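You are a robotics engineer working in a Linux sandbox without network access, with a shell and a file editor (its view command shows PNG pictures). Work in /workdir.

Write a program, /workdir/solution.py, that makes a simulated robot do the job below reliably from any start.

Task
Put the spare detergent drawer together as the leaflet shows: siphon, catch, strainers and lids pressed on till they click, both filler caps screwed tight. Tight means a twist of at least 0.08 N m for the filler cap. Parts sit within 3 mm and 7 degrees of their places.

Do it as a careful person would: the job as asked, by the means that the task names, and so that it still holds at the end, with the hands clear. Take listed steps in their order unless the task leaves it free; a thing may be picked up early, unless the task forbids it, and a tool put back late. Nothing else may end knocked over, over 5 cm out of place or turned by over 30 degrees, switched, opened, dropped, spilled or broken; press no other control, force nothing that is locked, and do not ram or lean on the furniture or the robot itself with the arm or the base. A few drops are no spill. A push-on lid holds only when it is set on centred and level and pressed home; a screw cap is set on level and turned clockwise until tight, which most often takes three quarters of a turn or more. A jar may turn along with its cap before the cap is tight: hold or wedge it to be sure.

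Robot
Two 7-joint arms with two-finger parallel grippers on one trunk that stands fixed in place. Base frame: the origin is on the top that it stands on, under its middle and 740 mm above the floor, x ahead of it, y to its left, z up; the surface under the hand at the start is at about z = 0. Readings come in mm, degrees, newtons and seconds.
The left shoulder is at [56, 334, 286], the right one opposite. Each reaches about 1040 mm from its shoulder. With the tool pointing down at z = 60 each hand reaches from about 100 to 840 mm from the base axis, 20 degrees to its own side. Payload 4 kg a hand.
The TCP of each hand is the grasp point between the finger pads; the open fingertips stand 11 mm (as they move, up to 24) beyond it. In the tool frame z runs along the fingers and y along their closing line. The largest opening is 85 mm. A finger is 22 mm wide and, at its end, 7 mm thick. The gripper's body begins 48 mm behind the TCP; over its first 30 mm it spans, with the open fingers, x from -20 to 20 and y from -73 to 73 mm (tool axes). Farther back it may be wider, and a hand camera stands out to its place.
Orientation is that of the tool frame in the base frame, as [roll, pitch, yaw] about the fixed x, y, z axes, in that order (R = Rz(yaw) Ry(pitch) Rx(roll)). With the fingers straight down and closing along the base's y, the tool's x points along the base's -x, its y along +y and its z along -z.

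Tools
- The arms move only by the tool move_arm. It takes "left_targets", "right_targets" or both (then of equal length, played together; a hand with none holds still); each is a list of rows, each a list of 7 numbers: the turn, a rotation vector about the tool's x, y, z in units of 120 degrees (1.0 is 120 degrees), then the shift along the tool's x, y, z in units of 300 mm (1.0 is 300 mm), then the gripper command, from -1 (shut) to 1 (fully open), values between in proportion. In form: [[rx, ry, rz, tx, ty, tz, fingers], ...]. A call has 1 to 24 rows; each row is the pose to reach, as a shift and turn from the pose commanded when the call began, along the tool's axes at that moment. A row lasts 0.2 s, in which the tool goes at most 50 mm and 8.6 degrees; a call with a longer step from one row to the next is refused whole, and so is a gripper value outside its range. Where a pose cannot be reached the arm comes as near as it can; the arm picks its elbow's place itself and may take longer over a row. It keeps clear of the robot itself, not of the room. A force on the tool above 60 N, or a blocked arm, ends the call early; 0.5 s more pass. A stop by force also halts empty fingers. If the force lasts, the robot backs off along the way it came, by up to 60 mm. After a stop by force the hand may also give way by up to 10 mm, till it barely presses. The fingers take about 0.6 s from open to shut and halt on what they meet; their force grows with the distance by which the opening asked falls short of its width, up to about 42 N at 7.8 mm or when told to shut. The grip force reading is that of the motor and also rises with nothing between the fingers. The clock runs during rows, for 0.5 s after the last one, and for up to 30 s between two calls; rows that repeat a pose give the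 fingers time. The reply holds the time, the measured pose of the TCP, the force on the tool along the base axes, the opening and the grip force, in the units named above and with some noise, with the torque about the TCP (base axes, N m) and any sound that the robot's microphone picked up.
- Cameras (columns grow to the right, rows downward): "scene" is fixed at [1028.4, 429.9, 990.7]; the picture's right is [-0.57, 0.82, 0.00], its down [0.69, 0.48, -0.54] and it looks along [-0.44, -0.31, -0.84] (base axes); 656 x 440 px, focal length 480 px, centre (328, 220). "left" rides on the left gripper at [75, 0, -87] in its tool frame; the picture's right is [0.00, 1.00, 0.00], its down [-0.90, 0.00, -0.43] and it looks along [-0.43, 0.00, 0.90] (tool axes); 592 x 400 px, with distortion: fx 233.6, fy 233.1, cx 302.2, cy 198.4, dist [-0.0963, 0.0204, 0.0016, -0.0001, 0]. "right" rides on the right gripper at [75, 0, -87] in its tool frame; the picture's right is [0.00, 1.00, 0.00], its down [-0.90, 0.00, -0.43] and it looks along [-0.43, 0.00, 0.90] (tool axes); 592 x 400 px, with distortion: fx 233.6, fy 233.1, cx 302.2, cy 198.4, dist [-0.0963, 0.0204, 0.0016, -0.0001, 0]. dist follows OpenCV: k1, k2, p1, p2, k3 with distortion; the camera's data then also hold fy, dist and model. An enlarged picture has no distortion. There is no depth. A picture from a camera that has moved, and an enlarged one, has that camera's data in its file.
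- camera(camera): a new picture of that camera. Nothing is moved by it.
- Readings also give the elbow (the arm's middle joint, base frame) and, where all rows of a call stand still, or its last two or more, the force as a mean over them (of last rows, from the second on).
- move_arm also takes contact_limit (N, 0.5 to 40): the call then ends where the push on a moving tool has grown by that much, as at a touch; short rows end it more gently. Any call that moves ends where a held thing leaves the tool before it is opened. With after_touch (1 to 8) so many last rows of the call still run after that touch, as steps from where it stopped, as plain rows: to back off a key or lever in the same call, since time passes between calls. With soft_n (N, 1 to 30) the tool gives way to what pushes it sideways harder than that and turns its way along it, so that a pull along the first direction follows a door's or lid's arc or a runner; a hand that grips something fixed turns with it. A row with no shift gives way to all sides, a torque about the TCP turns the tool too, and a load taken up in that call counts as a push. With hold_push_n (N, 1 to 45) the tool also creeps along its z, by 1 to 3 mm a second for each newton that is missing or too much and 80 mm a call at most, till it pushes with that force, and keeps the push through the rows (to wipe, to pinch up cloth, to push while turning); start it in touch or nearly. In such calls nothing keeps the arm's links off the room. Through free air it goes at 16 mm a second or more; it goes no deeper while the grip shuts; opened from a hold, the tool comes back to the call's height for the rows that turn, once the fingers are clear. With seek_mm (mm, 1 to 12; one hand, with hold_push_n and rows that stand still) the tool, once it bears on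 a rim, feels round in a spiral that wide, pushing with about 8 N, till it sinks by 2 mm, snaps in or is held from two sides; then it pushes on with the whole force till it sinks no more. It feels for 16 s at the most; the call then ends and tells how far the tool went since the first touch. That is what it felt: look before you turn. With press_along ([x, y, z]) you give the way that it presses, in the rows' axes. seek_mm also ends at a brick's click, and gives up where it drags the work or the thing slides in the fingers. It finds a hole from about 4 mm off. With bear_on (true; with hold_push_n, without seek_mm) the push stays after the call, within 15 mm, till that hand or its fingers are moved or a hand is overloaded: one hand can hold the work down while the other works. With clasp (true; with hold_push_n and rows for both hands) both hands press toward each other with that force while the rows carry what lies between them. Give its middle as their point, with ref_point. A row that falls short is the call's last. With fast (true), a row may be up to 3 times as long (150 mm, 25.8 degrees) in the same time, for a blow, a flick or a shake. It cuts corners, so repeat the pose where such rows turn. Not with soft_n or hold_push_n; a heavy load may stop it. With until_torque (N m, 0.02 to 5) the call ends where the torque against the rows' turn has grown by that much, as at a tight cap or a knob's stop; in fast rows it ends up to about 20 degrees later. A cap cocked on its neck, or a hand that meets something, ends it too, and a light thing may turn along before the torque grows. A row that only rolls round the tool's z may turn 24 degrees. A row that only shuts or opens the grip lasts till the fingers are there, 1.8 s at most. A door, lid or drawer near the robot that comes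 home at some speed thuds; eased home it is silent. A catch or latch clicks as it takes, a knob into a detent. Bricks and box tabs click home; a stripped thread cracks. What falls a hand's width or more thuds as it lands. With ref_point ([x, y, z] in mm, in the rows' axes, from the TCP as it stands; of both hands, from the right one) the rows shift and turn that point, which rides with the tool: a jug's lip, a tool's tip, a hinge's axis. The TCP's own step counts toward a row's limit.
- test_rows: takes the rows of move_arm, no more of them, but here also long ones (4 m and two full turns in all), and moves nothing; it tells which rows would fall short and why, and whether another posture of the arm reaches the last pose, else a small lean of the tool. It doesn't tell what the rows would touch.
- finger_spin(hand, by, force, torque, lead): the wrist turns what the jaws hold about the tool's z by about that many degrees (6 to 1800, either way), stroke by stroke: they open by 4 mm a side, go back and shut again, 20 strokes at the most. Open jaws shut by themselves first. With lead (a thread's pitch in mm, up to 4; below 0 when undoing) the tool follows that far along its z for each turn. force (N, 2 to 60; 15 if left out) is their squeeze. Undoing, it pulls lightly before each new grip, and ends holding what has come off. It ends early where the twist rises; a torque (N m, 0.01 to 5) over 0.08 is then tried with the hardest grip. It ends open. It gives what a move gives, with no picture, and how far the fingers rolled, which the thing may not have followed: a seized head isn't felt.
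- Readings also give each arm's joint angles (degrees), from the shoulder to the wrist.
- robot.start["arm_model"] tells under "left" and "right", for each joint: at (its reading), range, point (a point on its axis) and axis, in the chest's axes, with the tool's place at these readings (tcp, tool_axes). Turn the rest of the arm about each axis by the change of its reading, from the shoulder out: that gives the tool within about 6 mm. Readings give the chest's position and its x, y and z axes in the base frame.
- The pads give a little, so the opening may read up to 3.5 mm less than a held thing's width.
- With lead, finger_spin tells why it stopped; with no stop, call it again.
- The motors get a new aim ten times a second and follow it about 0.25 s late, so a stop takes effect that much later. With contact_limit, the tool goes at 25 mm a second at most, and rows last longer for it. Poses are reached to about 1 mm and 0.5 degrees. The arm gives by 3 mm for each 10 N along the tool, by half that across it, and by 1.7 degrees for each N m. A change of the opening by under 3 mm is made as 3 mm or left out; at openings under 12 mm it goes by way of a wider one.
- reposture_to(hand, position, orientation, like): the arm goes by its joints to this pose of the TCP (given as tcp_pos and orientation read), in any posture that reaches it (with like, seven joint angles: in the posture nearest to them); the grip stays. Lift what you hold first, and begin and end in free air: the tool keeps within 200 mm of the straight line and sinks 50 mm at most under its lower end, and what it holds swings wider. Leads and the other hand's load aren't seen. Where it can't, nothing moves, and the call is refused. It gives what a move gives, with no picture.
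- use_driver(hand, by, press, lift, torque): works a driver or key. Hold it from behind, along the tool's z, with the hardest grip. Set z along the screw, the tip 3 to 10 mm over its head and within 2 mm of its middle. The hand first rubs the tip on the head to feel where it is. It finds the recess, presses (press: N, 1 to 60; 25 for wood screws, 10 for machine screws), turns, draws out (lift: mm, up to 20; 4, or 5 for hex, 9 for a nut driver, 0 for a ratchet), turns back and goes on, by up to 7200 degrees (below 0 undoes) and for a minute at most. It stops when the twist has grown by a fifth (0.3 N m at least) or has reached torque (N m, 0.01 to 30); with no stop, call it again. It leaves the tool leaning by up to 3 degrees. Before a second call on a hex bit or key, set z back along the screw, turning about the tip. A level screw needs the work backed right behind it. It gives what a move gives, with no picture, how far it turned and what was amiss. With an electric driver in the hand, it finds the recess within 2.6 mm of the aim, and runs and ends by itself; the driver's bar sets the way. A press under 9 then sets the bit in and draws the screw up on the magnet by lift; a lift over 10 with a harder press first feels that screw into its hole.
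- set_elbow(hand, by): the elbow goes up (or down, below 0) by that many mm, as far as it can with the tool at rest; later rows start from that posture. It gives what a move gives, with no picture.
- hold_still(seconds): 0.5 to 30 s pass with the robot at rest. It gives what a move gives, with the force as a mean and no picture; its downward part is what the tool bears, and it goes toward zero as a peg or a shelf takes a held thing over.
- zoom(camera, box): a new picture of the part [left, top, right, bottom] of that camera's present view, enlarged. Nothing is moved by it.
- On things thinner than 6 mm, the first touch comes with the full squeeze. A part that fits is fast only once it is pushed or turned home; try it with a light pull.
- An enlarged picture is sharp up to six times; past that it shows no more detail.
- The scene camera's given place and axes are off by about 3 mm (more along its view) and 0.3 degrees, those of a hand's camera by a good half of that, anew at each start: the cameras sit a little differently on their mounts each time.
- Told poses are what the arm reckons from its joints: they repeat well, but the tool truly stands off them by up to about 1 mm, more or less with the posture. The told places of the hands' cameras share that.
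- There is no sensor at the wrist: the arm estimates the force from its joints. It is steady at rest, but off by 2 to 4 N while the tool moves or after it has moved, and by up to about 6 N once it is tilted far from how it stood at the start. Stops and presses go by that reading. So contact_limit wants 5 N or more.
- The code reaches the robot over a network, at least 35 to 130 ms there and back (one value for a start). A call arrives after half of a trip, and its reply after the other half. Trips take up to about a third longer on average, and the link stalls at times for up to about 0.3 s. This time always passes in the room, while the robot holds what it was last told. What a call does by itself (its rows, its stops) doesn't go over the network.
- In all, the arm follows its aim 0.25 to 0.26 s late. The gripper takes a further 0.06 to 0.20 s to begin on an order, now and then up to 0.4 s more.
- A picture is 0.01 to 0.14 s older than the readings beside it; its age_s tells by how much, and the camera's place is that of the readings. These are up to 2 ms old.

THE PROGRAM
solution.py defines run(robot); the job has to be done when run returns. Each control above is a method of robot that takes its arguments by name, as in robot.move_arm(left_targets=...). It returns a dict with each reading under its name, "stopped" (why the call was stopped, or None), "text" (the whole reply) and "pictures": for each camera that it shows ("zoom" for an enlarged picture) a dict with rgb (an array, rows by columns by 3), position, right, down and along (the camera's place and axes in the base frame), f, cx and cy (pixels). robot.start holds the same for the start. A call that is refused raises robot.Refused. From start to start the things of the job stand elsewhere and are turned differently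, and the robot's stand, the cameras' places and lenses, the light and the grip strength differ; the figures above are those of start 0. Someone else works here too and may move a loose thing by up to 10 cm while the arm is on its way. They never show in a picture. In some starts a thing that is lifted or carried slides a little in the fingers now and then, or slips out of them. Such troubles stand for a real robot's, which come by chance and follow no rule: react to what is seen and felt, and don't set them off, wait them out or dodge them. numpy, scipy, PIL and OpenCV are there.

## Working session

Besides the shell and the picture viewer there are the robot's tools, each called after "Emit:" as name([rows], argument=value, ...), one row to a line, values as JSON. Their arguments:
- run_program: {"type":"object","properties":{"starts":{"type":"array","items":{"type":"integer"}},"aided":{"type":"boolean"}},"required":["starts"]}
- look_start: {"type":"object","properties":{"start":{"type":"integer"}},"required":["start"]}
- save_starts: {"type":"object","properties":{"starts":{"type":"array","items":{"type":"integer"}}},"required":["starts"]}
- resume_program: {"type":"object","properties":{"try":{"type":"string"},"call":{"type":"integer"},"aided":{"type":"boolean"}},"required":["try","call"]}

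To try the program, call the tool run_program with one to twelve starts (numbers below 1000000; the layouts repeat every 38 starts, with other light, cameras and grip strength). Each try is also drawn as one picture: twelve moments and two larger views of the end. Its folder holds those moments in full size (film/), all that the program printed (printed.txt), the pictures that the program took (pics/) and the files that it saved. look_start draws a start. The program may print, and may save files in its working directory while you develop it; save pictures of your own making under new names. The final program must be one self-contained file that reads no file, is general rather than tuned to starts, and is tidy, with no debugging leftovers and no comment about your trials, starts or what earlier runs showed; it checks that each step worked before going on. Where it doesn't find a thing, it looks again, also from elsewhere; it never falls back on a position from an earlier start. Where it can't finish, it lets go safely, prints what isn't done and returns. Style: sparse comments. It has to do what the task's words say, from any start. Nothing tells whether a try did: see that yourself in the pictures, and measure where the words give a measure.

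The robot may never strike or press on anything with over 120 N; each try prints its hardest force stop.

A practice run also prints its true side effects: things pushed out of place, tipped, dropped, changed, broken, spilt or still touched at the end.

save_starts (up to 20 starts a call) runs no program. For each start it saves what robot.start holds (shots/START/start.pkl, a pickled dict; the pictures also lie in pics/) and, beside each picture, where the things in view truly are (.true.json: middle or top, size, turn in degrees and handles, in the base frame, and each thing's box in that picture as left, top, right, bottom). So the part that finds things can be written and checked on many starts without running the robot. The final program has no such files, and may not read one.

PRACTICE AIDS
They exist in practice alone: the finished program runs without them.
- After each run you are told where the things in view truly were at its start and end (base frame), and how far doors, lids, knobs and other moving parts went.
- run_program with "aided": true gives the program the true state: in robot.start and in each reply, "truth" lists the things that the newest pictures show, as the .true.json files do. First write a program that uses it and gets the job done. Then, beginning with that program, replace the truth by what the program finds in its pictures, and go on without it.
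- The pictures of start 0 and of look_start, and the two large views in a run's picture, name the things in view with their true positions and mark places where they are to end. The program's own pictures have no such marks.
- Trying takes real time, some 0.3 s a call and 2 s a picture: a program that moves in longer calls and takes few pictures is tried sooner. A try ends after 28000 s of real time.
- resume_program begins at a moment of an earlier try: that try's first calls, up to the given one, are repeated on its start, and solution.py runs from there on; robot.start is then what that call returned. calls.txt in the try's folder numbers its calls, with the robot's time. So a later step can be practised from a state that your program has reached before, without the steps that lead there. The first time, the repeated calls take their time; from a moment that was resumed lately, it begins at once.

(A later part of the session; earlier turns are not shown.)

Emit:
run_program(starts=[582,583,584,585,586,587,588,589,590,591,592,593])

```text
start 582: the program ran to its end; ended at 849 s after 647 calls; force stops 0; side effects: none; picture: runs/074_start582/film.png
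truly, at the start (base frame, mm): detergent drawer tray middle [331.0, 112.0, 23.0], turned -93.0 degrees; powder flap middle [341.0, 340.0, 32.0], turned 63.0 degrees; drawer front middle [418.0, -116.0, 37.0], turned -79.0 degrees; detergent tank middle [275.0, 250.0, 30.0], turned -87.0 degrees; softener tank middle [172.0, -56.0, 30.0], turned 89.0 degrees; siphon cap middle [278.0, -266.0, 11.0], turned 150.0 degrees; release catch middle [249.0, 447.0, 9.0], turned -109.0 degrees; strainer middle [98.0, 152.0, 9.0], turned 152.0 degrees; detergent tank lid middle [427.0, 523.0, 11.0], turned 100.0 degrees; filler cap middle [220.0, 541.0, 8.0], turned 30.0 degrees; strainer middle [325.0, -71.0, 9.0], turned 84.0 degrees; softener tank lid middle [271.0, -188.0, 11.0], turned 92.0 degrees; filler cap middle [119.0, -210.0, 8.0], turned -44.0 degrees; leaflet middle [623.0, 126.0, 133.0], turned -76.0 degrees; catch block middle [428.0, 430.0, 9.0], turned -90.0 degrees; dish brush middle [648.0, 630.0, 20.0], turned -82.0 degrees
truly, at the end (base frame, mm): detergent drawer tray middle [324.0, 110.0, 23.0], turned -98.0 degrees; powder flap middle [322.0, 111.0, 36.0], turned 82.0 degrees; drawer front middle [210.0, 126.0, 38.0], turned -98.0 degrees; detergent tank middle [339.0, 166.0, 34.0], turned -98.0 degrees; softener tank middle [298.0, 57.0, 34.0], turned 82.0 degrees; siphon cap middle [396.0, 44.0, 36.0], turned -7.0 degrees; release catch middle [420.0, 97.0, 45.0], turned 83.0 degrees; detergent tank lid middle [339.0, 166.0, 69.0], turned 82.0 degrees; filler cap middle [339.0, 166.0, 78.0], turned 127.0 degrees; softener tank lid middle [298.0, 57.0, 69.0], turned 82.0 degrees; filler cap middle [298.0, 57.0, 78.0], turned 157.0 degrees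; catch block middle [428.0, 430.0, 9.0], turned -90.0 degrees; dish brush middle [648.0, 630.0, 20.0], turned -82.0 degrees; leaflet middle [623.0, 126.0, 133.0], turned -76.0 degrees
The drawer is put together.

start 583: the program ran to its end; ended at 882 s after 642 calls; force stops 0; side effects: none; picture: runs/074_start583/film.png
truly, at the start (base frame, mm): detergent drawer tray middle [289.0, 324.0, 23.0], turned -86.0 degrees; powder flap middle [403.0, 512.0, 32.0], turned -100.0 degrees; drawer front middle [413.0, 72.0, 37.0], turned 101.0 degrees; detergent tank middle [296.0, 608.0, 30.0], turned -156.0 degrees; softener tank middle [284.0, 58.0, 30.0], turned 78.0 degrees; siphon cap middle [60.0, 100.0, 11.0], turned -55.0 degrees; release catch middle [310.0, 455.0, 9.0], turned 91.0 degrees; strainer middle [200.0, 503.0, 9.0], turned -110.0 degrees; detergent tank lid middle [103.0, 582.0, 11.0], turned 14.0 degrees; filler cap middle [492.0, 557.0, 8.0], turned -53.0 degrees; strainer middle [304.0, 186.0, 9.0], turned -44.0 degrees; softener tank lid middle [430.0, -102.0, 11.0], turned 104.0 degrees; filler cap middle [127.0, 13.0, 8.0], turned 4.0 degrees; catch block middle [428.0, 630.0, 9.0], turned -90.0 degrees; leaflet middle [623.0, 263.0, 133.0], turned -82.0 degrees
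truly, at the end (base frame, mm): detergent drawer tray middle [292.0, 318.0, 23.0], turned -102.0 degrees; powder flap middle [290.0, 319.0, 36.0], turned -102.0 degrees; drawer front middle [180.0, 343.0, 38.0], turned -102.0 degrees; detergent tank middle [312.0, 372.0, 34.0], turned 77.0 degrees; softener tank middle [262.0, 267.0, 34.0], turned 77.0 degrees; siphon cap middle [358.0, 246.0, 36.0], turned 78.0 degrees; release catch middle [387.0, 297.0, 45.0], turned -103.0 degrees; strainer middle [312.0, 372.0, 32.0], turned 78.0 degrees; detergent tank lid middle [312.0, 372.0, 69.0], turned -102.0 degrees; filler cap middle [312.0, 372.0, 78.0], turned 86.0 degrees; strainer middle [262.0, 267.0, 32.0], turned 167.0 degrees; softener tank lid middle [262.0, 267.0, 69.0], turned 77.0 degrees; filler cap middle [262.0, 267.0, 78.0], turned 171.0 degrees; catch block middle [428.0, 630.0, 9.0], turned -90.0 degrees
The drawer is put together.

start 584: the program ran to its end; ended at 240 s after 220 calls; force stops 0; side effects: none; picture: runs/074_start584/film.png
truly, at the start (base frame, mm): detergent drawer tray middle [312.0, -32.0, 23.0], turned -92.0 degrees; powder flap middle [86.0, -34.0, 32.0], turned -174.0 degrees; drawer front middle [506.0, -402.0, 37.0], turned 82.0 degrees; detergent tank middle [320.0, 111.0, 30.0], turned -88.0 degrees; softener tank middle [225.0, -184.0, 30.0], turned 110.0 degrees; siphon cap middle [388.0, -185.0, 11.0], turned 143.0 degrees; release catch middle [259.0, 295.0, 9.0], turned 153.0 degrees; strainer middle [311.0, 375.0, 9.0], turned -78.0 degrees; detergent tank lid middle [276.0, 222.0, 11.0], turned -84.0 degrees; filler cap middle [590.0, 253.0, 8.0], turned 180.0 degrees; strainer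 middle [383.0, -254.0, 9.0], turned 93.0 degrees; softener tank lid middle [277.0, -330.0, 11.0], turned -107.0 degrees; filler cap middle [405.0, -457.0, 8.0], turned 69.0 degrees; leaflet middle [567.0, -64.0, 133.0], turned -92.0 degrees; catch block middle [428.0, 280.0, 9.0], turned -90.0 degrees; dish brush middle [648.0, 480.0, 20.0], turned -82.0 degrees
truly, at the end (base frame, mm): detergent drawer tray middle [307.0, -33.0, 23.0], turned -91.0 degrees; drawer front middle [506.0, -402.0, 37.0], turned 82.0 degrees; detergent tank middle [320.0, 111.0, 30.0], turned -88.0 degrees; softener tank middle [225.0, -184.0, 30.0], turned 110.0 degrees; release catch middle [450.0, -90.0, 13.0], turned -170.0 degrees; strainer middle [311.0, 375.0, 9.0], turned -78.0 degrees; detergent tank lid middle [276.0, 222.0, 11.0], turned -84.0 degrees; filler cap middle [590.0, 253.0, 8.0], turned 180.0 degrees; softener tank lid middle [277.0, -330.0, 11.0], turned -107.0 degrees; filler cap middle [405.0, -457.0, 8.0], turned 69.0 degrees; leaflet middle [567.0, -64.0, 133.0], turned -92.0 degrees; catch block middle [428.0, 280.0, 9.0], turned -90.0 degrees
Stopped: the release catch is no longer where it was.
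Not done: release catch, siphon cap, detergent tank, softener tank, strainer of the detergent tank, strainer of the softener tank, detergent lid, softener lid, filler cap of the detergent lid, filler cap of the softener lid, drawer front.

start 585: the program ran to its end; ended at 840 s after 619 calls; force stops 0; side effects: none; picture: runs/074_start585/film.png
truly, at the start (base frame, mm): detergent drawer tray middle [284.0, 306.0, 23.0], turned -101.0 degrees; powder flap middle [442.0, 492.0, 32.0], turned -68.0 degrees; drawer front middle [459.0, 178.0, 37.0], turned 101.0 degrees; detergent tank middle [305.0, 453.0, 30.0], turned -89.0 degrees; softener tank middle [239.0, 99.0, 30.0], turned 166.0 degrees; siphon cap middle [78.0, 93.0, 11.0], turned 175.0 degrees; release catch middle [522.0, 569.0, 9.0], turned -126.0 degrees; strainer middle [326.0, 612.0, 9.0], turned 171.0 degrees; detergent tank lid middle [63.0, 541.0, 11.0], turned -151.0 degrees; filler cap middle [240.0, 688.0, 8.0], turned -169.0 degrees; strainer middle [99.0, 217.0, 9.0], turned 62.0 degrees; softener tank lid middle [486.0, -34.0, 11.0], turned -127.0 degrees; filler cap middle [359.0, 77.0, 8.0], turned 69.0 degrees; catch block middle [428.0, 630.0, 9.0], turned -90.0 degrees; leaflet middle [623.0, 292.0, 133.0], turned -89.0 degrees; dish brush middle [648.0, 830.0, 20.0], turned -82.0 degrees
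truly, at the end (base frame, mm): detergent drawer tray middle [278.0, 308.0, 23.0], turned -107.0 degrees; powder flap middle [277.0, 309.0, 36.0], turned -107.0 degrees; drawer front middle [168.0, 342.0, 38.0], turned -107.0 degrees; detergent tank middle [303.0, 360.0, 34.0], turned -107.0 degrees; softener tank middle [245.0, 260.0, 34.0], turned 73.0 degrees; siphon cap middle [339.0, 231.0, 36.0], turned 73.0 degrees; release catch middle [371.0, 280.0, 45.0], turned -107.0 degrees; strainer middle [303.0, 360.0, 32.0], turned 75.0 degrees; detergent tank lid middle [303.0, 360.0, 69.0], turned 73.0 degrees; filler cap middle [303.0, 360.0, 78.0], turned -4.0 degrees; softener tank lid middle [245.0, 260.0, 69.0], turned -107.0 degrees; filler cap middle [245.0, 260.0, 78.0], turned -97.0 degrees; catch block middle [428.0, 630.0, 9.0], turned -90.0 degrees
The drawer is put together.

start 586: the program ran to its end; ended at 1019 s after 787 calls; force stops 0; side effects: none; picture: runs/074_start586/film.png
truly, at the start (base frame, mm): detergent drawer tray middle [296.0, -173.0, 23.0], turned -87.0 degrees; powder flap middle [261.0, 140.0, 32.0], turned -27.0 degrees; drawer front middle [397.0, -555.0, 37.0], turned 13.0 degrees; detergent tank middle [316.0, -33.0, 30.0], turned 92.0 degrees; softener tank middle [326.0, -352.0, 30.0], turned -32.0 degrees; siphon cap middle [277.0, -472.0, 11.0], turned -137.0 degrees; release catch middle [629.0, 53.0, 9.0], turned 140.0 degrees; strainer middle [61.0, -177.0, 9.0], turned 87.0 degrees; detergent tank lid middle [352.0, 51.0, 11.0], turned -87.0 degrees; filler cap middle [220.0, 208.0, 8.0], turned 102.0 degrees; strainer middle [219.0, -402.0, 9.0], turned 32.0 degrees; filler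 cap middle [444.0, -355.0, 8.0], turned 129.0 degrees; leaflet middle [600.0, -253.0, 133.0], turned -86.0 degrees; catch block middle [428.0, 130.0, 9.0], turned -90.0 degrees
truly, at the end (base frame, mm): detergent drawer tray middle [280.0, -173.0, 23.0], turned -93.0 degrees; powder flap middle [279.0, -173.0, 36.0], turned -93.0 degrees; drawer front middle [165.0, -166.0, 38.0], turned -93.0 degrees; detergent tank middle [292.0, -117.0, 34.0], turned 86.0 degrees; softener tank middle [259.0, -228.0, 34.0], turned -94.0 degrees; siphon cap middle [357.0, -234.0, 36.0], turned 87.0 degrees; release catch middle [377.0, -179.0, 45.0], turned 87.0 degrees; detergent tank lid middle [292.0, -117.0, 69.0], turned -94.0 degrees; filler cap middle [292.0, -117.0, 78.0], turned -127.0 degrees; strainer middle [259.0, -228.0, 32.0], turned 177.0 degrees; softener tank lid middle [259.0, -228.0, 69.0], turned -94.0 degrees; filler cap middle [259.0, -228.0, 78.0], turned -41.0 degrees; leaflet middle [600.0, -253.0, 133.0], turned -86.0 degrees; catch block middle [428.0, 130.0, 9.0], turned -90.0 degrees
The drawer is put together.

start 587: the program ran to its end; ended at 763 s after 597 calls; force stops 0; side effects: none; picture: runs/074_start587/film.png
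truly, at the start (base frame, mm): detergent drawer tray middle [416.0, 171.0, 23.0], turned -129.0 degrees; powder flap middle [361.0, 578.0, 32.0], turned 139.0 degrees; drawer front middle [225.0, -100.0, 37.0], turned 55.0 degrees; detergent tank middle [337.0, 451.0, 30.0], turned 59.0 degrees; softener tank middle [246.0, 128.0, 30.0], turned -130.0 degrees; siphon cap middle [168.0, 10.0, 11.0], turned -29.0 degrees; release catch middle [516.0, 391.0, 9.0], turned 0.0 degrees; strainer middle [554.0, 604.0, 9.0], turned 41.0 degrees; detergent tank lid middle [607.0, 514.0, 11.0], turned -12.0 degrees; filler cap middle [549.0, 239.0, 8.0], turned -57.0 degrees; strainer middle [76.0, 187.0, 9.0], turned -45.0 degrees; softener tank lid middle [122.0, 80.0, 11.0], turned -38.0 degrees; leaflet middle [557.0, -37.0, 133.0], turned -135.0 degrees; catch block middle [677.0, 355.0, 9.0], turned -135.0 degrees
truly, at the end (base frame, mm): detergent drawer tray middle [431.0, 178.0, 23.0], turned -137.0 degrees; powder flap middle [429.0, 180.0, 36.0], turned 43.0 degrees; drawer front middle [353.0, 263.0, 38.0], turned -137.0 degrees; detergent tank middle [476.0, 211.0, 34.0], turned 43.0 degrees; softener tank middle [377.0, 153.0, 34.0], turned -138.0 degrees; siphon cap middle [443.0, 81.0, 36.0], turned 132.0 degrees; release catch middle [496.0, 107.0, 45.0], turned 43.0 degrees; strainer middle [476.0, 211.0, 32.0], turned -52.0 degrees; detergent tank lid middle [476.0, 211.0, 69.0], turned -137.0 degrees; filler cap middle [476.0, 211.0, 78.0], turned 120.0 degrees; softener tank lid middle [377.0, 153.0, 69.0], turned -138.0 degrees; filler cap middle [377.0, 153.0, 78.0], turned -63.0 degrees; leaflet middle [557.0, -37.0, 133.0], turned -135.0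 degrees; catch block middle [677.0, 355.0, 9.0], turned -135.0 degrees
The drawer is put together.

start 588: the program ran to its end; ended at 852 s after 655 calls; force stops 0; side effects: none; picture: runs/074_start588/film.png
truly, at the start (base frame, mm): detergent drawer tray middle [386.0, -166.0, 23.0], turned 106.0 degrees; powder flap middle [170.0, -101.0, 32.0], turned -156.0 degrees; drawer front middle [423.0, -390.0, 37.0], turned -90.0 degrees; detergent tank middle [314.0, 14.0, 30.0], turned 72.0 degrees; softener tank middle [311.0, -350.0, 30.0], turned -90.0 degrees; siphon cap middle [76.0, -453.0, 11.0], turned -75.0 degrees; release catch middle [164.0, 75.0, 9.0], turned 74.0 degrees; strainer middle [473.0, 61.0, 9.0], turned -70.0 degrees; detergent tank lid middle [355.0, 263.0, 11.0], turned -79.0 degrees; filler cap middle [66.0, 145.0, 8.0], turned -94.0 degrees; strainer middle [221.0, -218.0, 9.0], turned 95.0 degrees; softener tank lid middle [290.0, -483.0, 11.0], turned -46.0 degrees; filler cap middle [492.0, -428.0, 8.0], turned -6.0 degrees; catch block middle [428.0, 130.0, 9.0], turned -90.0 degrees; leaflet middle [627.0, -193.0, 133.0], turned -90.0 degrees
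truly, at the end (base frame, mm): detergent drawer tray middle [379.0, -159.0, 23.0], turned 105.0 degrees; powder flap middle [381.0, -159.0, 36.0], turned -75.0 degrees; drawer front middle [491.0, -130.0, 38.0], turned 105.0 degrees; detergent tank middle [386.0, -216.0, 34.0], turned 104.0 degrees; softener tank middle [383.0, -100.0, 34.0], turned -76.0 degrees; siphon cap middle [288.0, -125.0, 36.0], turned 15.0 degrees; release catch middle [285.0, -184.0, 45.0], turned -75.0 degrees; strainer middle [383.0, -100.0, 32.0], turned -63.0 degrees; detergent tank lid middle [386.0, -216.0, 69.0], turned -75.0 degrees; filler cap middle [383.0, -100.0, 78.0], turned -4.0 degrees; strainer middle [386.0, -216.0, 32.0], turned 103.0 degrees; softener tank lid middle [383.0, -100.0, 69.0], turned 104.0 degrees; filler cap middle [386.0, -216.0, 78.0], turned -155.0 degrees; leaflet middle [627.0, -193.0, 133.0], turned -90.0 degrees; catch block middle [428.0, 130.0, 9.0], turned -90.0 degrees
The drawer is put together.

start 589: the program ran to its end; ended at 890 s after 690 calls; force stops 0; side effects: none; picture: runs/074_start589/film.png
truly, at the start (base frame, mm): detergent drawer tray middle [283.0, -342.0, 23.0], turned -90.0 degrees; powder flap middle [281.0, 60.0, 32.0], turned -60.0 degrees; drawer front middle [373.0, -540.0, 37.0], turned -90.0 degrees; detergent tank middle [131.0, -191.0, 30.0], turned 94.0 degrees; softener tank middle [28.0, -470.0, 30.0], turned 48.0 degrees; siphon cap middle [295.0, -552.0, 11.0], turned 32.0 degrees; release catch middle [48.0, -77.0, 9.0], turned -132.0 degrees; strainer middle [423.0, -139.0, 9.0], turned -36.0 degrees; detergent tank lid middle [260.0, -91.0, 11.0], turned 89.0 degrees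; filler cap middle [438.0, 13.0, 8.0], turned 176.0 degrees; strainer middle [257.0, -741.0, 9.0], turned 32.0 degrees; softener tank lid middle [166.0, -607.0, 11.0], turned 96.0 degrees; filler cap middle [434.0, -557.0, 8.0], turned -143.0 degrees; leaflet middle [598.0, -401.0, 133.0], turned -90.0 degrees; dish brush middle [598.0, 180.0, 20.0], turned -82.0 degrees; catch block middle [378.0, -20.0, 9.0], turned -90.0 degrees
truly, at the end (base frame, mm): detergent drawer tray middle [336.0, -346.0, 23.0], turned -94.0 degrees; powder flap middle [334.0, -346.0, 36.0], turned -94.0 degrees; drawer front middle [220.0, -339.0, 38.0], turned -94.0 degrees; detergent tank middle [347.0, -291.0, 34.0], turned 86.0 degrees; softener tank middle [314.0, -401.0, 34.0], turned 86.0 degrees; siphon cap middle [412.0, -408.0, 36.0], turned -50.0 degrees; release catch middle [432.0, -353.0, 45.0], turned 86.0 degrees; strainer middle [347.0, -291.0, 32.0], turned 101.0 degrees; detergent tank lid middle [347.0, -291.0, 69.0], turned 86.0 degrees; filler cap middle [347.0, -291.0, 78.0], turned -67.0 degrees; softener tank lid middle [314.0, -401.0, 69.0], turned 86.0 degrees; filler cap middle [314.0, -401.0, 78.0], turned 47.0 degrees; catch block middle [378.0, -20.0, 9.0], turned -90.0 degrees; leaflet middle [598.0, -401.0, 133.0], turned -90.0 degrees
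The drawer is put together.

start 590: the program ran to its end; ended at 824 s after 631 calls; force stops 0; side effects: none; picture: runs/074_start590/film.png
truly, at the start (base frame, mm): detergent drawer tray middle [375.0, 23.0, 23.0], turned -88.0 degrees; powder flap middle [475.0, 204.0, 32.0], turned -118.0 degrees; drawer front middle [428.0, -191.0, 37.0], turned -89.0 degrees; detergent tank middle [127.0, 12.0, 30.0], turned 27.0 degrees; softener tank middle [177.0, -219.0, 30.0], turned 7.0 degrees; siphon cap middle [291.0, -106.0, 11.0], turned 26.0 degrees; release catch middle [514.0, 304.0, 9.0], turned 74.0 degrees; strainer middle [216.0, 283.0, 9.0], turned 6.0 degrees; detergent tank lid middle [299.0, 188.0, 11.0], turned -105.0 degrees; filler cap middle [329.0, 413.0, 8.0], turned -171.0 degrees; strainer middle [418.0, -333.0, 9.0], turned 32.0 degrees; softener tank lid middle [297.0, -256.0, 11.0], turned 171.0 degrees; filler cap middle [381.0, -433.0, 8.0], turned 52.0 degrees; catch block middle [428.0, 330.0, 9.0], turned -90.0 degrees; leaflet middle [651.0, -3.0, 133.0], turned -96.0 degrees; dish brush middle [648.0, 530.0, 20.0], turned -82.0 degrees
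truly, at the end (base frame, mm): detergent drawer tray middle [364.0, 37.0, 23.0], turned -99.0 degrees; powder flap middle [362.0, 36.0, 36.0], turned -98.0 degrees; drawer front middle [250.0, 54.0, 38.0], turned -98.0 degrees; detergent tank middle [380.0, 91.0, 34.0], turned 81.0 degrees; softener tank middle [338.0, -16.0, 34.0], turned 81.0 degrees; siphon cap middle [435.0, -31.0, 36.0], turned 161.0 degrees; release catch middle [460.0, 22.0, 45.0], turned -99.0 degrees; detergent tank lid middle [380.0, 91.0, 69.0], turned -99.0 degrees; filler cap middle [380.0, 91.0, 78.0], turned -46.0 degrees; softener tank lid middle [338.0, -16.0, 69.0], turned -99.0 degrees; filler cap middle [338.0, -16.0, 78.0], turned -18.0 degrees; catch block middle [428.0, 330.0, 9.0], turned -90.0 degrees; leaflet middle [651.0, -3.0, 133.0], turned -96.0 degrees
The drawer is put together.

start 591: the program ran to its end; ended at 953 s after 707 calls; force stops 0; side effects: none; picture: runs/074_start591/film.png
truly, at the start (base frame, mm): detergent drawer tray middle [274.0, -19.0, 23.0], turned -1.0 degrees; powder flap middle [451.0, 144.0, 32.0], turned 41.0 degrees; drawer front middle [433.0, -92.0, 37.0], turned 105.0 degrees; detergent tank middle [194.0, 169.0, 30.0], turned 78.0 degrees; softener tank middle [271.0, -229.0, 30.0], turned 22.0 degrees; siphon cap middle [324.0, -408.0, 11.0], turned 110.0 degrees; release catch middle [422.0, 44.0, 9.0], turned 175.0 degrees; strainer middle [443.0, 273.0, 9.0], turned -154.0 degrees; detergent tank lid middle [268.0, 259.0, 11.0], turned 87.0 degrees; filler cap middle [192.0, 344.0, 8.0], turned -110.0 degrees; strainer middle [412.0, -272.0, 9.0], turned 120.0 degrees; softener tank lid middle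 [70.0, -169.0, 11.0], turned -24.0 degrees; filler cap middle [235.0, -400.0, 8.0], turned -35.0 degrees; catch block middle [428.0, 330.0, 9.0], turned -90.0 degrees; leaflet middle [629.0, -42.0, 133.0], turned -83.0 degrees; dish brush middle [648.0, 530.0, 20.0], turned -82.0 degrees
truly, at the end (base frame, mm): detergent drawer tray middle [265.0, -23.0, 23.0], turned -6.0 degrees; powder flap middle [266.0, -25.0, 36.0], turned -6.0 degrees; drawer front middle [253.0, -138.0, 38.0], turned -6.0 degrees; detergent tank middle [211.0, -9.0, 34.0], turned -6.0 degrees; softener tank middle [319.0, -47.0, 34.0], turned -7.0 degrees; siphon cap middle [330.0, 51.0, 36.0], turned 84.0 degrees; release catch middle [276.0, 73.0, 45.0], turned 173.0 degrees; strainer middle [211.0, -9.0, 32.0], turned 174.0 degrees; detergent tank lid middle [211.0, -9.0, 69.0], turned -6.0 degrees; filler cap middle [211.0, -9.0, 78.0], turned 83.0 degrees; softener tank lid middle [319.0, -47.0, 69.0], turned -7.0 degrees; filler cap middle [319.0, -47.0, 78.0], turned 94.0 degrees; leaflet middle [629.0, -42.0, 133.0], turned -83.0 degrees
The drawer is put together.

start 592: the program ran to its end; ended at 830 s after 628 calls; force stops 0; side effects: none; picture: runs/074_start592/film.png
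truly, at the start (base frame, mm): detergent drawer tray middle [325.0, 0.0, 23.0], turned -90.0 degrees; powder flap middle [567.0, 311.0, 32.0], turned -133.0 degrees; drawer front middle [430.0, -283.0, 37.0], turned 69.0 degrees; detergent tank middle [340.0, 144.0, 30.0], turned -93.0 degrees; softener tank middle [370.0, -137.0, 30.0], turned 100.0 degrees; siphon cap middle [240.0, -363.0, 11.0], turned 154.0 degrees; release catch middle [266.0, 350.0, 9.0], turned 96.0 degrees; strainer middle [481.0, 51.0, 9.0], turned 169.0 degrees; detergent tank lid middle [252.0, 229.0, 11.0], turned 92.0 degrees; filler cap middle [407.0, 265.0, 8.0], turned 31.0 degrees; strainer middle [495.0, -122.0, 9.0], turned -53.0 degrees; softener tank lid middle [202.0, -255.0, 11.0], turned -75.0 degrees; filler cap middle [226.0, -451.0, 8.0], turned -166.0 degrees; catch block middle [428.0, 330.0, 9.0], turned -90.0 degrees; leaflet middle [636.0, -37.0, 133.0], turned -91.0 degrees; dish brush middle [648.0, 530.0, 20.0], turned -82.0 degrees
truly, at the end (base frame, mm): detergent drawer tray middle [333.0, 24.0, 23.0], turned -95.0 degrees; powder flap middle [331.0, 24.0, 36.0], turned -95.0 degrees; drawer front middle [218.0, 36.0, 38.0], turned -95.0 degrees; detergent tank middle [346.0, 79.0, 34.0], turned -95.0 degrees; softener tank middle [310.0, -30.0, 34.0], turned 84.0 degrees; siphon cap middle [407.0, -39.0, 36.0], turned 84.0 degrees; release catch middle [430.0, 15.0, 45.0], turned 84.0 degrees; strainer middle [346.0, 79.0, 32.0], turned 84.0 degrees; detergent tank lid middle [346.0, 79.0, 69.0], turned 85.0 degrees; filler cap middle [346.0, 79.0, 78.0], turned 161.0 degrees; strainer middle [310.0, -30.0, 32.0], turned 84.0 degrees; softener tank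 lid middle [310.0, -30.0, 69.0], turned -96.0 degrees; filler cap middle [310.0, -30.0, 78.0], turned 24.0 degrees; catch block middle [428.0, 330.0, 9.0], turned -90.0 degrees; leaflet middle [636.0, -37.0, 133.0], turned -91.0 degrees; dish brush middle [648.0, 530.0, 20.0], turned -82.0 degrees
The drawer is put together.

start 593: the program ran to its end; ended at 856 s after 633 calls; force stops 0; side effects: none; picture: runs/074_start593/film.png
truly, at the start (base frame, mm): detergent drawer tray middle [339.0, 96.0, 23.0], turned -86.0 degrees; powder flap middle [308.0, 469.0, 32.0], turned 105.0 degrees; drawer front middle [426.0, -153.0, 37.0], turned -92.0 degrees; detergent tank middle [294.0, 267.0, 30.0], turned -88.0 degrees; softener tank middle [313.0, -38.0, 30.0], turned -92.0 degrees; siphon cap middle [130.0, 106.0, 11.0], turned -136.0 degrees; release catch middle [361.0, 539.0, 9.0], turned 103.0 degrees; strainer middle [501.0, 151.0, 9.0], turned -92.0 degrees; detergent tank lid middle [365.0, 353.0, 11.0], turned -93.0 degrees; filler cap middle [439.0, 254.0, 8.0], turned -130.0 degrees; strainer middle [151.0, -83.0, 9.0], turned 173.0 degrees; softener tank lid middle [232.0, -230.0, 11.0], turned 164.0 degrees; filler cap middle [328.0, -129.0, 8.0], turned -131.0 degrees; catch block middle [428.0, 430.0, 9.0], turned -90.0 degrees; leaflet middle [644.0, 20.0, 133.0], turned -95.0 degrees; dish brush middle [648.0, 630.0, 20.0], turned -82.0 degrees
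truly, at the end (base frame, mm): detergent drawer tray middle [325.0, 85.0, 23.0], turned -100.0 degrees; powder flap middle [323.0, 85.0, 36.0], turned 80.0 degrees; drawer front middle [211.0, 105.0, 38.0], turned -100.0 degrees; detergent tank middle [343.0, 138.0, 34.0], turned -100.0 degrees; softener tank middle [297.0, 32.0, 34.0], turned -101.0 degrees; siphon cap middle [393.0, 15.0, 36.0], turned 178.0 degrees; release catch middle [420.0, 67.0, 45.0], turned 80.0 degrees; strainer middle [343.0, 138.0, 32.0], turned 170.0 degrees; detergent tank lid middle [343.0, 138.0, 69.0], turned -100.0 degrees; filler cap middle [343.0, 138.0, 78.0], turned 25.0 degrees; softener tank lid middle [297.0, 32.0, 69.0], turned -101.0 degrees; filler cap middle [297.0, 32.0, 78.0], turned -7.0 degrees; catch block middle [428.0, 430.0, 9.0], turned -90.0 degrees; leaflet middle [644.0, 20.0, 133.0], turned -95.0 degrees; dish brush middle [648.0, 630.0, 20.0], turned -82.0 degrees
The drawer is put together.
```

```bash
cd /workdir; cut -c1-150 runs/074_start584/calls.txt | sed -n '60,220p' | awk '{ if ($4=="zoom") {z++; last=$0} else { if (z) print "   zoom x" z; z=0; print } }' | cut -c1-110; ls runs/074_start584
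```

```text
   zoom x3
63 32.6 s reposture_to
   zoom x5
69 37.7 s reposture_to
70 42.4 s reposture_to
71 43.8 s move_arm
   zoom x2
74 45.0 s move_arm
75 47.5 s move_arm
   zoom x1
77 48.4 s move_arm
78 51.0 s move_arm
79 52.0 s move_arm
80 53.2 s move_arm
   zoom x1
82 56.0 s reposture_to
   zoom x3
86 57.2 s move_arm
87 59.6 s move_arm
   zoom x3
91 61.0 s move_arm
92 62.8 s move_arm
93 65.7 s move_arm
94 66.7 s move_arm
95 68.2 s move_arm
   zoom x3
99 71.0 s reposture_to
100 76.9 s reposture_to
101 77.9 s move_arm
   zoom x4
106 79.8 s move_arm
107 83.4 s move_arm
   zoom x1
109 84.3 s move_arm
110 85.8 s move_arm
111 87.0 s move_arm
112 88.2 s move_arm
   zoom x1
114 91.5 s reposture_to
115 96.7 s reposture_to
   zoom x3
119 97.9 s move_arm
120 100.2 s move_arm
   zoom x3
124 101.6 s move_arm
125 103.4 s move_arm
126 104.6 s move_arm
127 106.6 s move_arm
128 108.8 s move_arm
129 110.7 s move_arm
130 112.7 s move_arm
131 114.7 s move_arm
132 116.9 s move_arm
133 118.2 s move_arm
134 119.8 s move_arm
135 120.6 s move_arm
136 121.6 s move_arm
137 122.6 s move_arm
138 124.6 s move_arm
139 126.5 s move_arm
140 128.5 s move_arm
141 130.5 s move_arm
142 132.4 s move_arm
143 134.4 s move_arm
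144 136.6 s move_arm
145 137.9 s move_arm
146 138.9 s move_arm
147 142.4 s reposture_to
148 146.0 s reposture_to
149 147.2 s move_arm
150 148.0 s move_arm
151 150.6 s move_arm
   zoom x1
153 151.5 s move_arm
154 152.8 s move_arm
155 153.6 s move_arm
156 154.3 s move_arm
157 156.9 s move_arm
   zoom x1
159 157.7 s move_arm
160 159.0 s move_arm
161 159.7 s move_arm
162 160.5 s move_arm
163 163.1 s move_arm
   zoom x1
165 164.1 s move_arm
166 167.2 s reposture_to
167 171.4 s reposture_to
168 172.6 s move_arm
169 173.4 s move_arm
170 175.9 s move_arm
   zoom x1
172 176.8 s move_arm
173 179.2 s reposture_to
174 179.9 s move_arm
175 180.7 s move_arm
176 183.2 s move_arm
   zoom x1
178 184.1 s move_arm
179 185.4 s move_arm
180 186.2 s move_arm
181 186.9 s move_arm
182 189.6 s move_arm
   zoom x1
184 190.5 s move_arm
185 191.7 s move_arm
186 192.4 s move_arm
187 193.2 s move_arm
188 195.7 s move_arm
   zoom x1
190 196.6 s move_arm
191 197.9 s move_arm
192 198.7 s move_arm
193 199.5 s move_arm
194 202.0 s move_arm
   zoom x1
196 202.9 s move_arm
197 208.7 s reposture_to
198 209.6 s move_arm
199 210.4 s move_arm
200 212.9 s move_arm
   zoom x1
202 213.8 s move_arm
203 215.0 s move_arm
204 215.8 s move_arm
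205 216.6 s move_arm
206 219.1 s move_arm
   zoom x1
208 220.0 s move_arm
209 224.7 s reposture_to
210 225.7 s move_arm
211 226.4 s move_arm
212 229.0 s move_arm
   zoom x1
214 229.8 s move_arm
215 234.5 s reposture_to
216 235.4 s move_arm
217 236.2 s move_arm
218 238.7 s move_arm
   zoom x1
220 240.2 s move_arm
calls.txt
film
film.png
pics
printed.txt
solution.py
```

View /workdir/runs/074_start584/film.png

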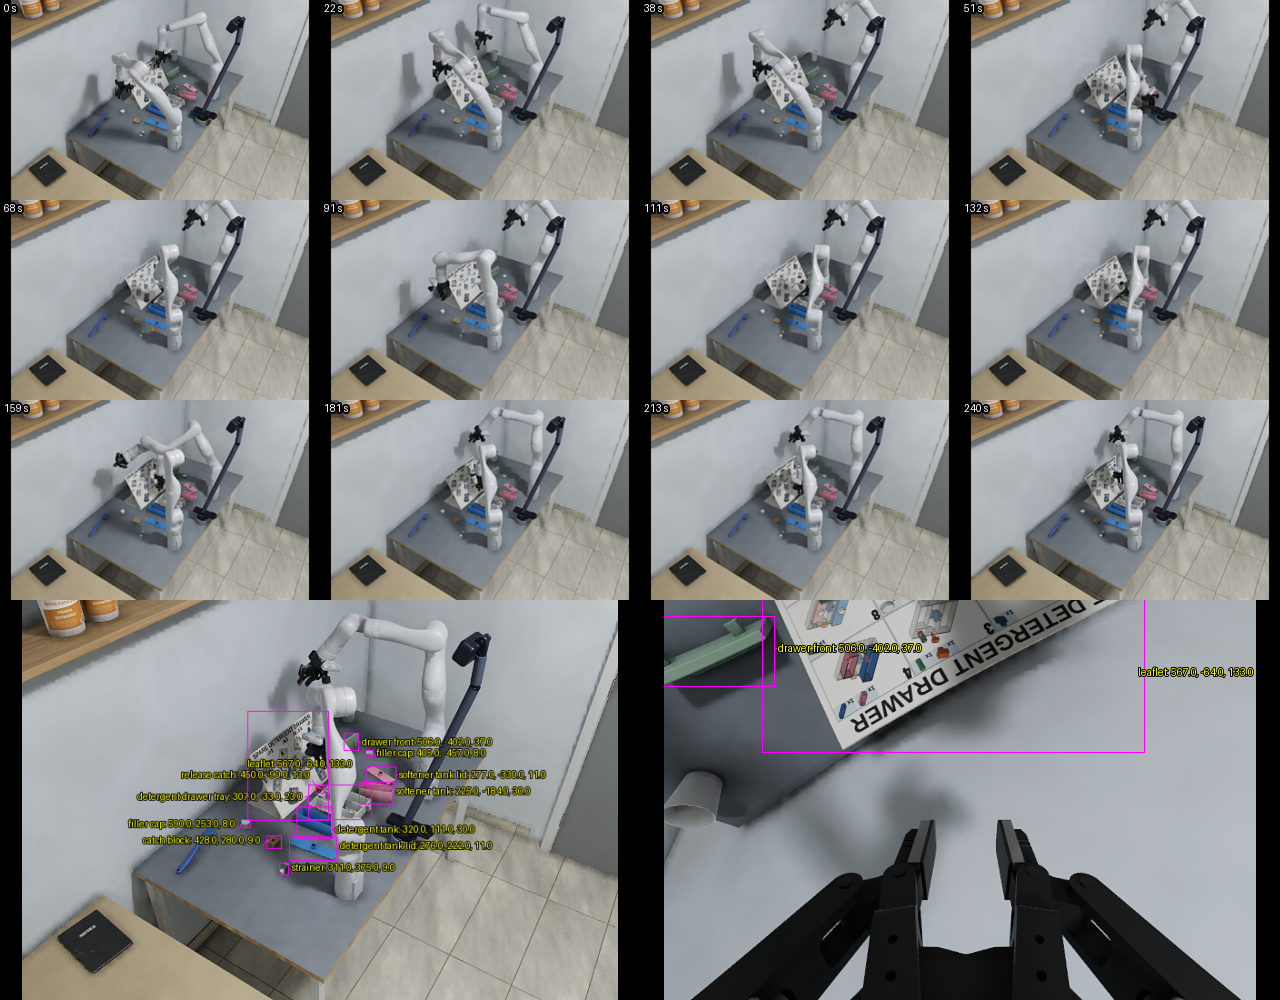

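```bash
cd /workdir && diff /tmp/src_069/i_job.py src/i_job.py | head -60; cat > /tmp/t.py <<'E'
exec(open('/workdir/dev/replay.py').read())
R='runs/074_start584'
ns=[108,113,116,117,118,121,122,123,152,158,171,177]
ims=[]
for n in ns:
    im=np.ascontiguousarray(pic(R,n)['rgb'][:,:,::-1]); im=cv2.resize(im,(592,400)); cv2.putText(im,str(n),(10,30),0,1,(0,255,255),2); ims.append(im)
sheet(ims,4,.6)
E
python3 /tmp/t.py
```

```text
69c69
<         self.rise(hand)
---
>         self.lift(hand, part)
71a72,85
>     def lift(self, hand, part):
>         """Lift a gripped part; if the tray or tank that it lies in comes along, set both down and tilt it free."""
>         start, middle, boxes = hand.aim, part.middle, part.shape.boxes.at(part.T)
>         beneath = (t for t in self.vessels() if not t.carried and t.distance(middle) < 20)
>         vessel = next((t for t in beneath if boxes.gap(t.shape.boxes.at(t.T))[0] < 2), None)
>         for tilt in (18, -18, 0):
>             self.rise(hand)
>             if vessel is None or self.has_stayed(vessel, hand):
>                 return
>             hand.feel(shifted(hand.aim, (middle - part.middle)[2] * Z), 10, contact_limit=10)
>             hand.feel(twisted(start, np.r_[2 * Z, np.radians(tilt) * vessel.T[:3, 1]], middle), contact_limit=15)
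>         self.let_go(hand)
>         raise Trouble(f'the {part.name} is jammed in the {vessel.name}')
> 
110c124
<         offers = [Offers(self.room, hand, part, T, touches, 0.1) for hand in self.hands]
---
>         offers = [Offers(self.room, hand, part, T, touches, 0.1) for hand in self.hands if hand.load is None]
142c156
<         self.travel(second, tool(70), meeting.second)
---
>         self.travel(second, tool(70), meeting.second, meeting=True)
173a188
>         part.tumbled &= part is not self.tray
312c327
<         part.fast, part.tumbled = True, False
---
>         part.fast, part.tumbled, self.tray.tumbled = True, False, False
349a365,366
>         if not flap.fast:
>             return self.put_aside(self.tray, target)
352c369
<         if not flap.fast or not np.isfinite(take.cost[i]):
---
>         if not np.isfinite(take.cost[i]):
372c389
<         vessels = [t for t in self.things if t.kind.is_vessel and (t.fast or t is self.tray) and t.distance(point) < 60]
---
>         vessels = [t for t in self.vessels() if t.T[2, 2] > 0.9 and t.distance(point) < 60]
390c407
<         part.tumbled = True
---
>         part.tumbled, views = True, []
392c409,411
<         self.search([part], centre * (1, 1, 0), radius + 50 * failures, (200, 330), [])
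---
>         self.search([part], centre * (1, 1, 0), radius + 50 * failures, (200, 330), views)
>         if part is self.tray:
>             self.check_ends(views)
400a420,421
>                 if not self.tray.known:
>                     self.find_again(self.tray, failures)
425c446,448
<         if not part.carried and not planner.can_seat():
---
```

View /tmp/m.png

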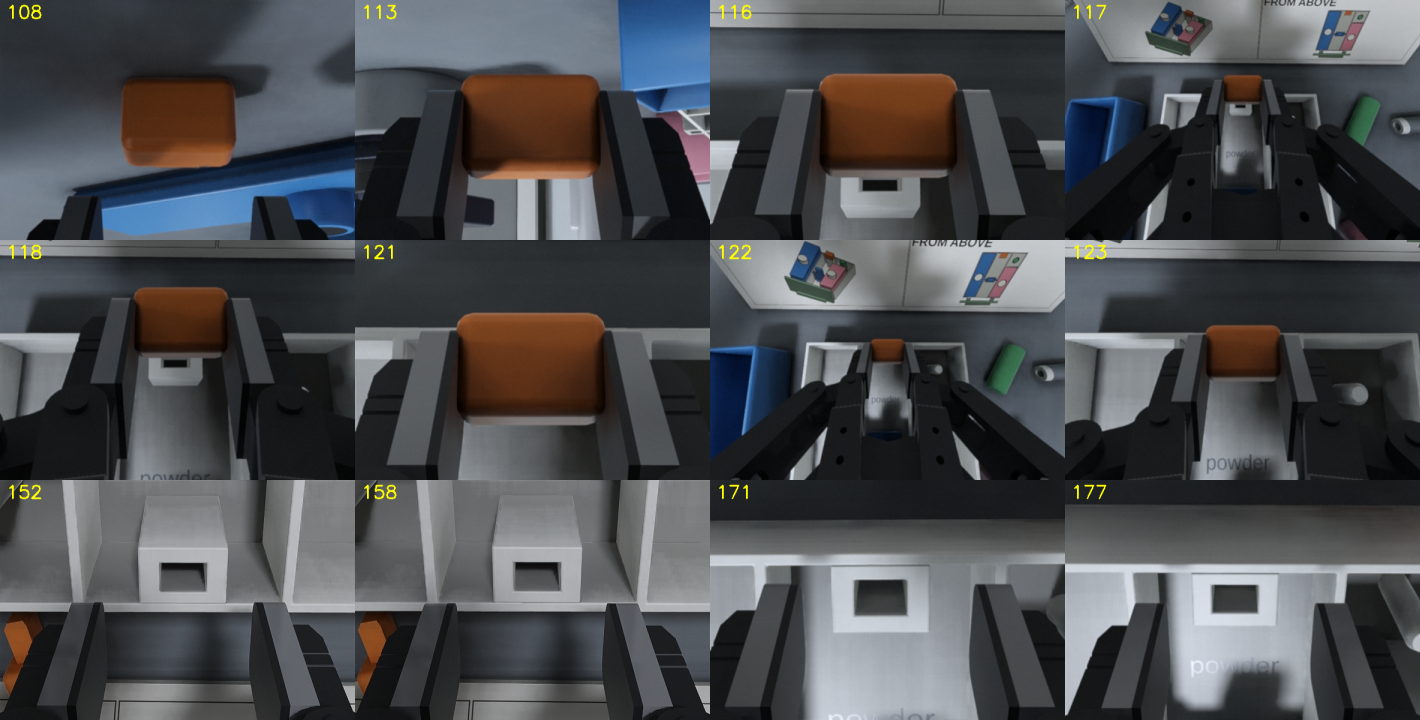

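```bash
cd /workdir && cat > /tmp/p.py <<'E'
exec(open('dev/sub.py').read())
sub('src/i_job.py',
"""            if found.worth < 0.15 and found.score < self.SHARP:
                raise""","""            if found.worth < 0.15 and found.score < self.SHARP:
                if part.base is not None and part.mishaps:
                    part.forget()
                raise""")
E
python3 /tmp/p.py; cat dev/e20.py dev/e9.py; cat src/e_hand.py
```

```text
# normal run with the truth logged (aided); ends after the part LAST
_sg=Spy.__getattr__; _ALL={}
def sg(self,name):
    f=_sg(self,name)
    def g(**k):
        r=f(**k)
        if r.get('truth') and name=='zoom': _ALL[_CALLS[0]]=r['truth']
        return r
    return g
Spy.__getattr__=sg
def truth_near(p,at):
    key=p.name.split(' of ')[0].replace(' lid',' tank lid')
    for n in sorted(_ALL)[::-1][:30]:
        c=[t for t in _ALL[n] if t['name']==key and np.linalg.norm(np.array(t['centre'])-at)<(400 if ' of ' not in p.name else 120)]
        if c: return min(c,key=lambda t:np.linalg.norm(np.array(t['centre'])-at))
_take=Job.take
def take(self,p,leg):
    if p.tumbled:
        t=truth_near(p,p.middle); log('  LIES',p.name[:12],p.middle,'tilt %.0f'%np.degrees(np.arccos(np.clip(p.T[2,2],-1,1))),'TRUE',t and (t['centre'],t['tilt'],t['foot_top_z']))
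    return _take(self,p,leg)
Job.take=take

LAST=None; _MAXT=1e9
_rec=Job.recover
def recover(self,p):
    if _T[0]>_MAXT: raise KeyError('time')
    return _rec(self,p)
Job.recover=recover
def _guard(name):
    f=getattr(Job,name)
    def g(self,*a):
        try: return f(self,*a)
        except Trouble: raise
        except Exception: log(traceback.format_exc()[-1200:]); print('CRASH'); raise
    setattr(Job,name,g)
for _n in('survey','assemble','withdraw'): _guard(_n)
_run=run
def run(robot):
    _run(robot); log('cpu',time.process_time())
def _timed(f):
    def g(self,*a,**k):
        if _T[0]>2600: print('ABORT'); raise SystemExit
        return f(self,*a,**k)
    return g
Job.search=_timed(Job.search); Job.take=_timed(Job.take)
_run2=run
def run(robot):
    try: _run2(robot)
    except SystemExit: pass


# ---------------------------------------------------------------- one hand of the robot

CAMERA = pose(np.c_[Y, turn(Y, -25.5) @ -X, turn(Y, -25.5) @ Z], (75, 0, -87))


class Trouble(Exception):
    """A step did not go as planned."""


class Refusal(Trouble):
    """The robot would not make a move."""


class Hand:
    def __init__(self, robot, name):
        start = robot.start
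        self.robot, self.name, self.other = robot, name, None
        self.arm = Arm(start['arm_model'][name], pose(np.array(start['chest axes']).T, start['chest position']))
        self.lens = start['pictures'][name]
        self.mount, self.balance = np.eye(4), np.ones(3)
        self.load, self.held_width = None, 0.0
        self.fingers, self.clicks, self.calibrated = 1.0, 0, False
        self.missed = []  # poses that the hand has failed to reach
        self.read(start)
        self.aim = self.T

    def read(self, reply):
        angles, position, self.q, self.force, self.moment = (
            np.array(reply[f'{self.name}_{key}'], float)
            for key in ('orientation', 'tcp_pos', 'joint angles', 'force', 'moment'))
        self.opening = float(reply[f'{self.name}_opening'])
        self.T = pose(Rotation.from_euler('xyz', angles, degrees=True).as_matrix(), position)

    def call(self, tool, aim=None, **arguments):
        """Run a tool of the robot and keep track of the pose that it is commanded to."""
        try:
            reply = getattr(self.robot, tool)(**arguments)
        except self.robot.Refused as refusal:
            raise Refusal(f'{tool} was refused: {refusal}')
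        self.read(reply)
        self.other.read(reply)
        heard = str(reply.get('heard'))
        self.clicks += ('snap' in heard or 'click' in heard) - ('pop' in heard)
        self.aim = aim if aim is not None and not reply['stopped'] and self.is_at(aim, 1.5) else self.T
        self.check_hold()
        self.other.check_hold()
        return reply

    def check_hold(self):
        if self.load and self.opening < max(self.held_width - 5, 0.35 * self.held_width):
            part, self.load = self.load, None
            if part.base is self:
                part.forget()
            raise Trouble(f'the {part.name} has slipped from the {self.name} hand')

    def is_at(self, T, slack):
        return np.linalg.norm(T[:3, 3] - self.T[:3, 3]) < slack and angle_between(T, self.T) < slack

    def rows(self, T, step=40.0, stay=0):
        change = inverse(self.aim) @ T
        swing = Rotation.from_matrix(change[:3, :3]).as_rotvec(degrees=True)
        count = int(max(np.linalg.norm(change[:3, 3]) / step, np.linalg.norm(swing) / 7)) + 1
        shares = np.minimum(np.arange(1, min(count + stay, 24) + 1) / min(count, 24), 1)
        return [[*map(float, share * np.r_[swing / 120, change[:3, 3] / 300]), self.fingers] for share in shares]

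    def feel(self, T, step=40.0, stay=0, **options):
        """A straight move that may end early."""
        return self.call('move_arm', T, **{f'{self.name}_targets': self.rows(T, step, stay)}, **options)

    def move(self, T, step=40.0, **options):
        reply = self.feel(T, step, **options)
        if not reply['stopped'] and not self.is_at(T, 2):
            reply = self.feel(T, step, **options)
        self.expect(reply, T)

    def approach(self, T):
        """A move toward or among things, which ends if it meets one."""
        self.move(T, 20, contact_limit=18)

    def push(self, force, rows=7, roll=0.0, aside=0.0):
        """Press straight down with a force, perhaps rolling or shifting; the hand then still presses."""
        targets = self.rows(shifted(self.aim @ pose(turn(Z, roll)), aside), stay=rows - 1)
        return self.call('move_arm', **{f'{self.name}_targets': targets},
                         hold_push_n=force, press_along=(-self.T[2, :3]).tolist())

    def expect(self, reply, T):
        if reply['stopped'] or not self.is_at(T, 4):
            self.missed.append(T)
            raise Trouble(f'the {self.name} hand did not arrive: {reply["stopped"] or "out of reach"}')

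    def set_fingers(self, opening):
        self.fingers = float(np.clip(opening / 42.5 - 1, -1, 1))

    def grip(self, opening):
        self.set_fingers(opening)
        return self.feel(self.aim)

    def swing(self, goal, splits=5):
        """Go to a posture on a straight line in joint space, in pieces that the robot accepts."""
        shares = np.linspace(0, 1, 9)[:, None]
        path = self.q + shares * (goal - self.q)
        tools = self.arm.forward(path)[2]
        places = tools[:, :3, 3]
        bow = np.linalg.norm(places - places[0] - shares * (places[-1] - places[0]), axis=1).max()
        angles = Rotation.from_matrix(tools[-1, :3, :3]).as_euler('xyz', degrees=True)
        reply = None
        if bow < 150 and places[:, 2].min() > places[[0, -1], 2].min() - 30:
            with contextlib.suppress(Refusal):
                reply = self.call('reposture_to', tools[-1], hand=self.name, position=places[-1].tolist(),
                                  orientation=angles.tolist(), like=goal.tolist())
        if reply:
            self.expect(reply, tools[-1])
        elif splits and np.abs(goal - self.q).max() > 15:
            self.swing(path[4], splits - 1)
            self.swing(goal, splits - 1)
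        else:
            self.move(tools[-1])

    def boxes(self):
        """The gripper and its load, in the tool frame."""
        gripper = gripper_boxes(int(min(max(self.opening, 0), 85)))
        return gripper + self.load.shape.boxes.at(self.load.local, 2) if self.load else gripper

    def body(self, q):
        links, T = self.arm.links(q)
        return links + self.boxes().at(T)

    def blockers(self, q=None):
        """The shapes and poses of what the arm hides from a camera."""
        points, _, tools = self.arm.forward(self.q if q is None else q)
        T = self.T if q is None else tools[0]
        joints = [points[0, 1] * (1, 1, 0), *points[0, [1, 3, 5]], apply(T, -160 * Z)]
        limbs = [(limb_shape(round(np.linalg.norm(b - a), -1)), pose(aligned(Z, unit(b - a)), a))
                 for a, b in zip(joints, joints[1:])]
        return [(finger_shape(int(np.clip(self.opening, 0, 85))), T)] + limbs

    def look(self, points=None):
        """A picture from the hand's camera, enlarged round some points or whole."""
        size = np.array(self.lens['rgb'].shape[1::-1], float)
        low, high = np.zeros(2), size
        if points is not None:
            local = apply(inverse(self.T @ CAMERA @ self.mount), points)
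            flat = np.clip(local[:, :2] / np.maximum(local[:, 2:], 1), -1.4, 1.4)
            r2 = (flat ** 2).sum(1, keepdims=True)
            bent = flat * (1 + self.lens['dist'][0] * r2 + self.lens['dist'][1] * r2 ** 2)
            pixels = np.clip(bent * self.lens['f'] + (self.lens['cx'], self.lens['cy']), 0, size)
            half = size / 2 * max((np.ptp(pixels, axis=0) / size).max(), 1 / 6)
            middle = np.clip((pixels.min(0) + pixels.max(0)) / 2, half, size - half)
            low, high = middle - half, middle + half
        picture = self.robot.zoom(camera=self.name, box=np.r_[low, high].round(1).tolist())['pictures']['zoom']
        view = View(picture, self.mount, balance=self.balance)
        self.T = view.told @ inverse(CAMERA)
        view.blockers = self.blockers() + self.other.blockers()
        return view
```

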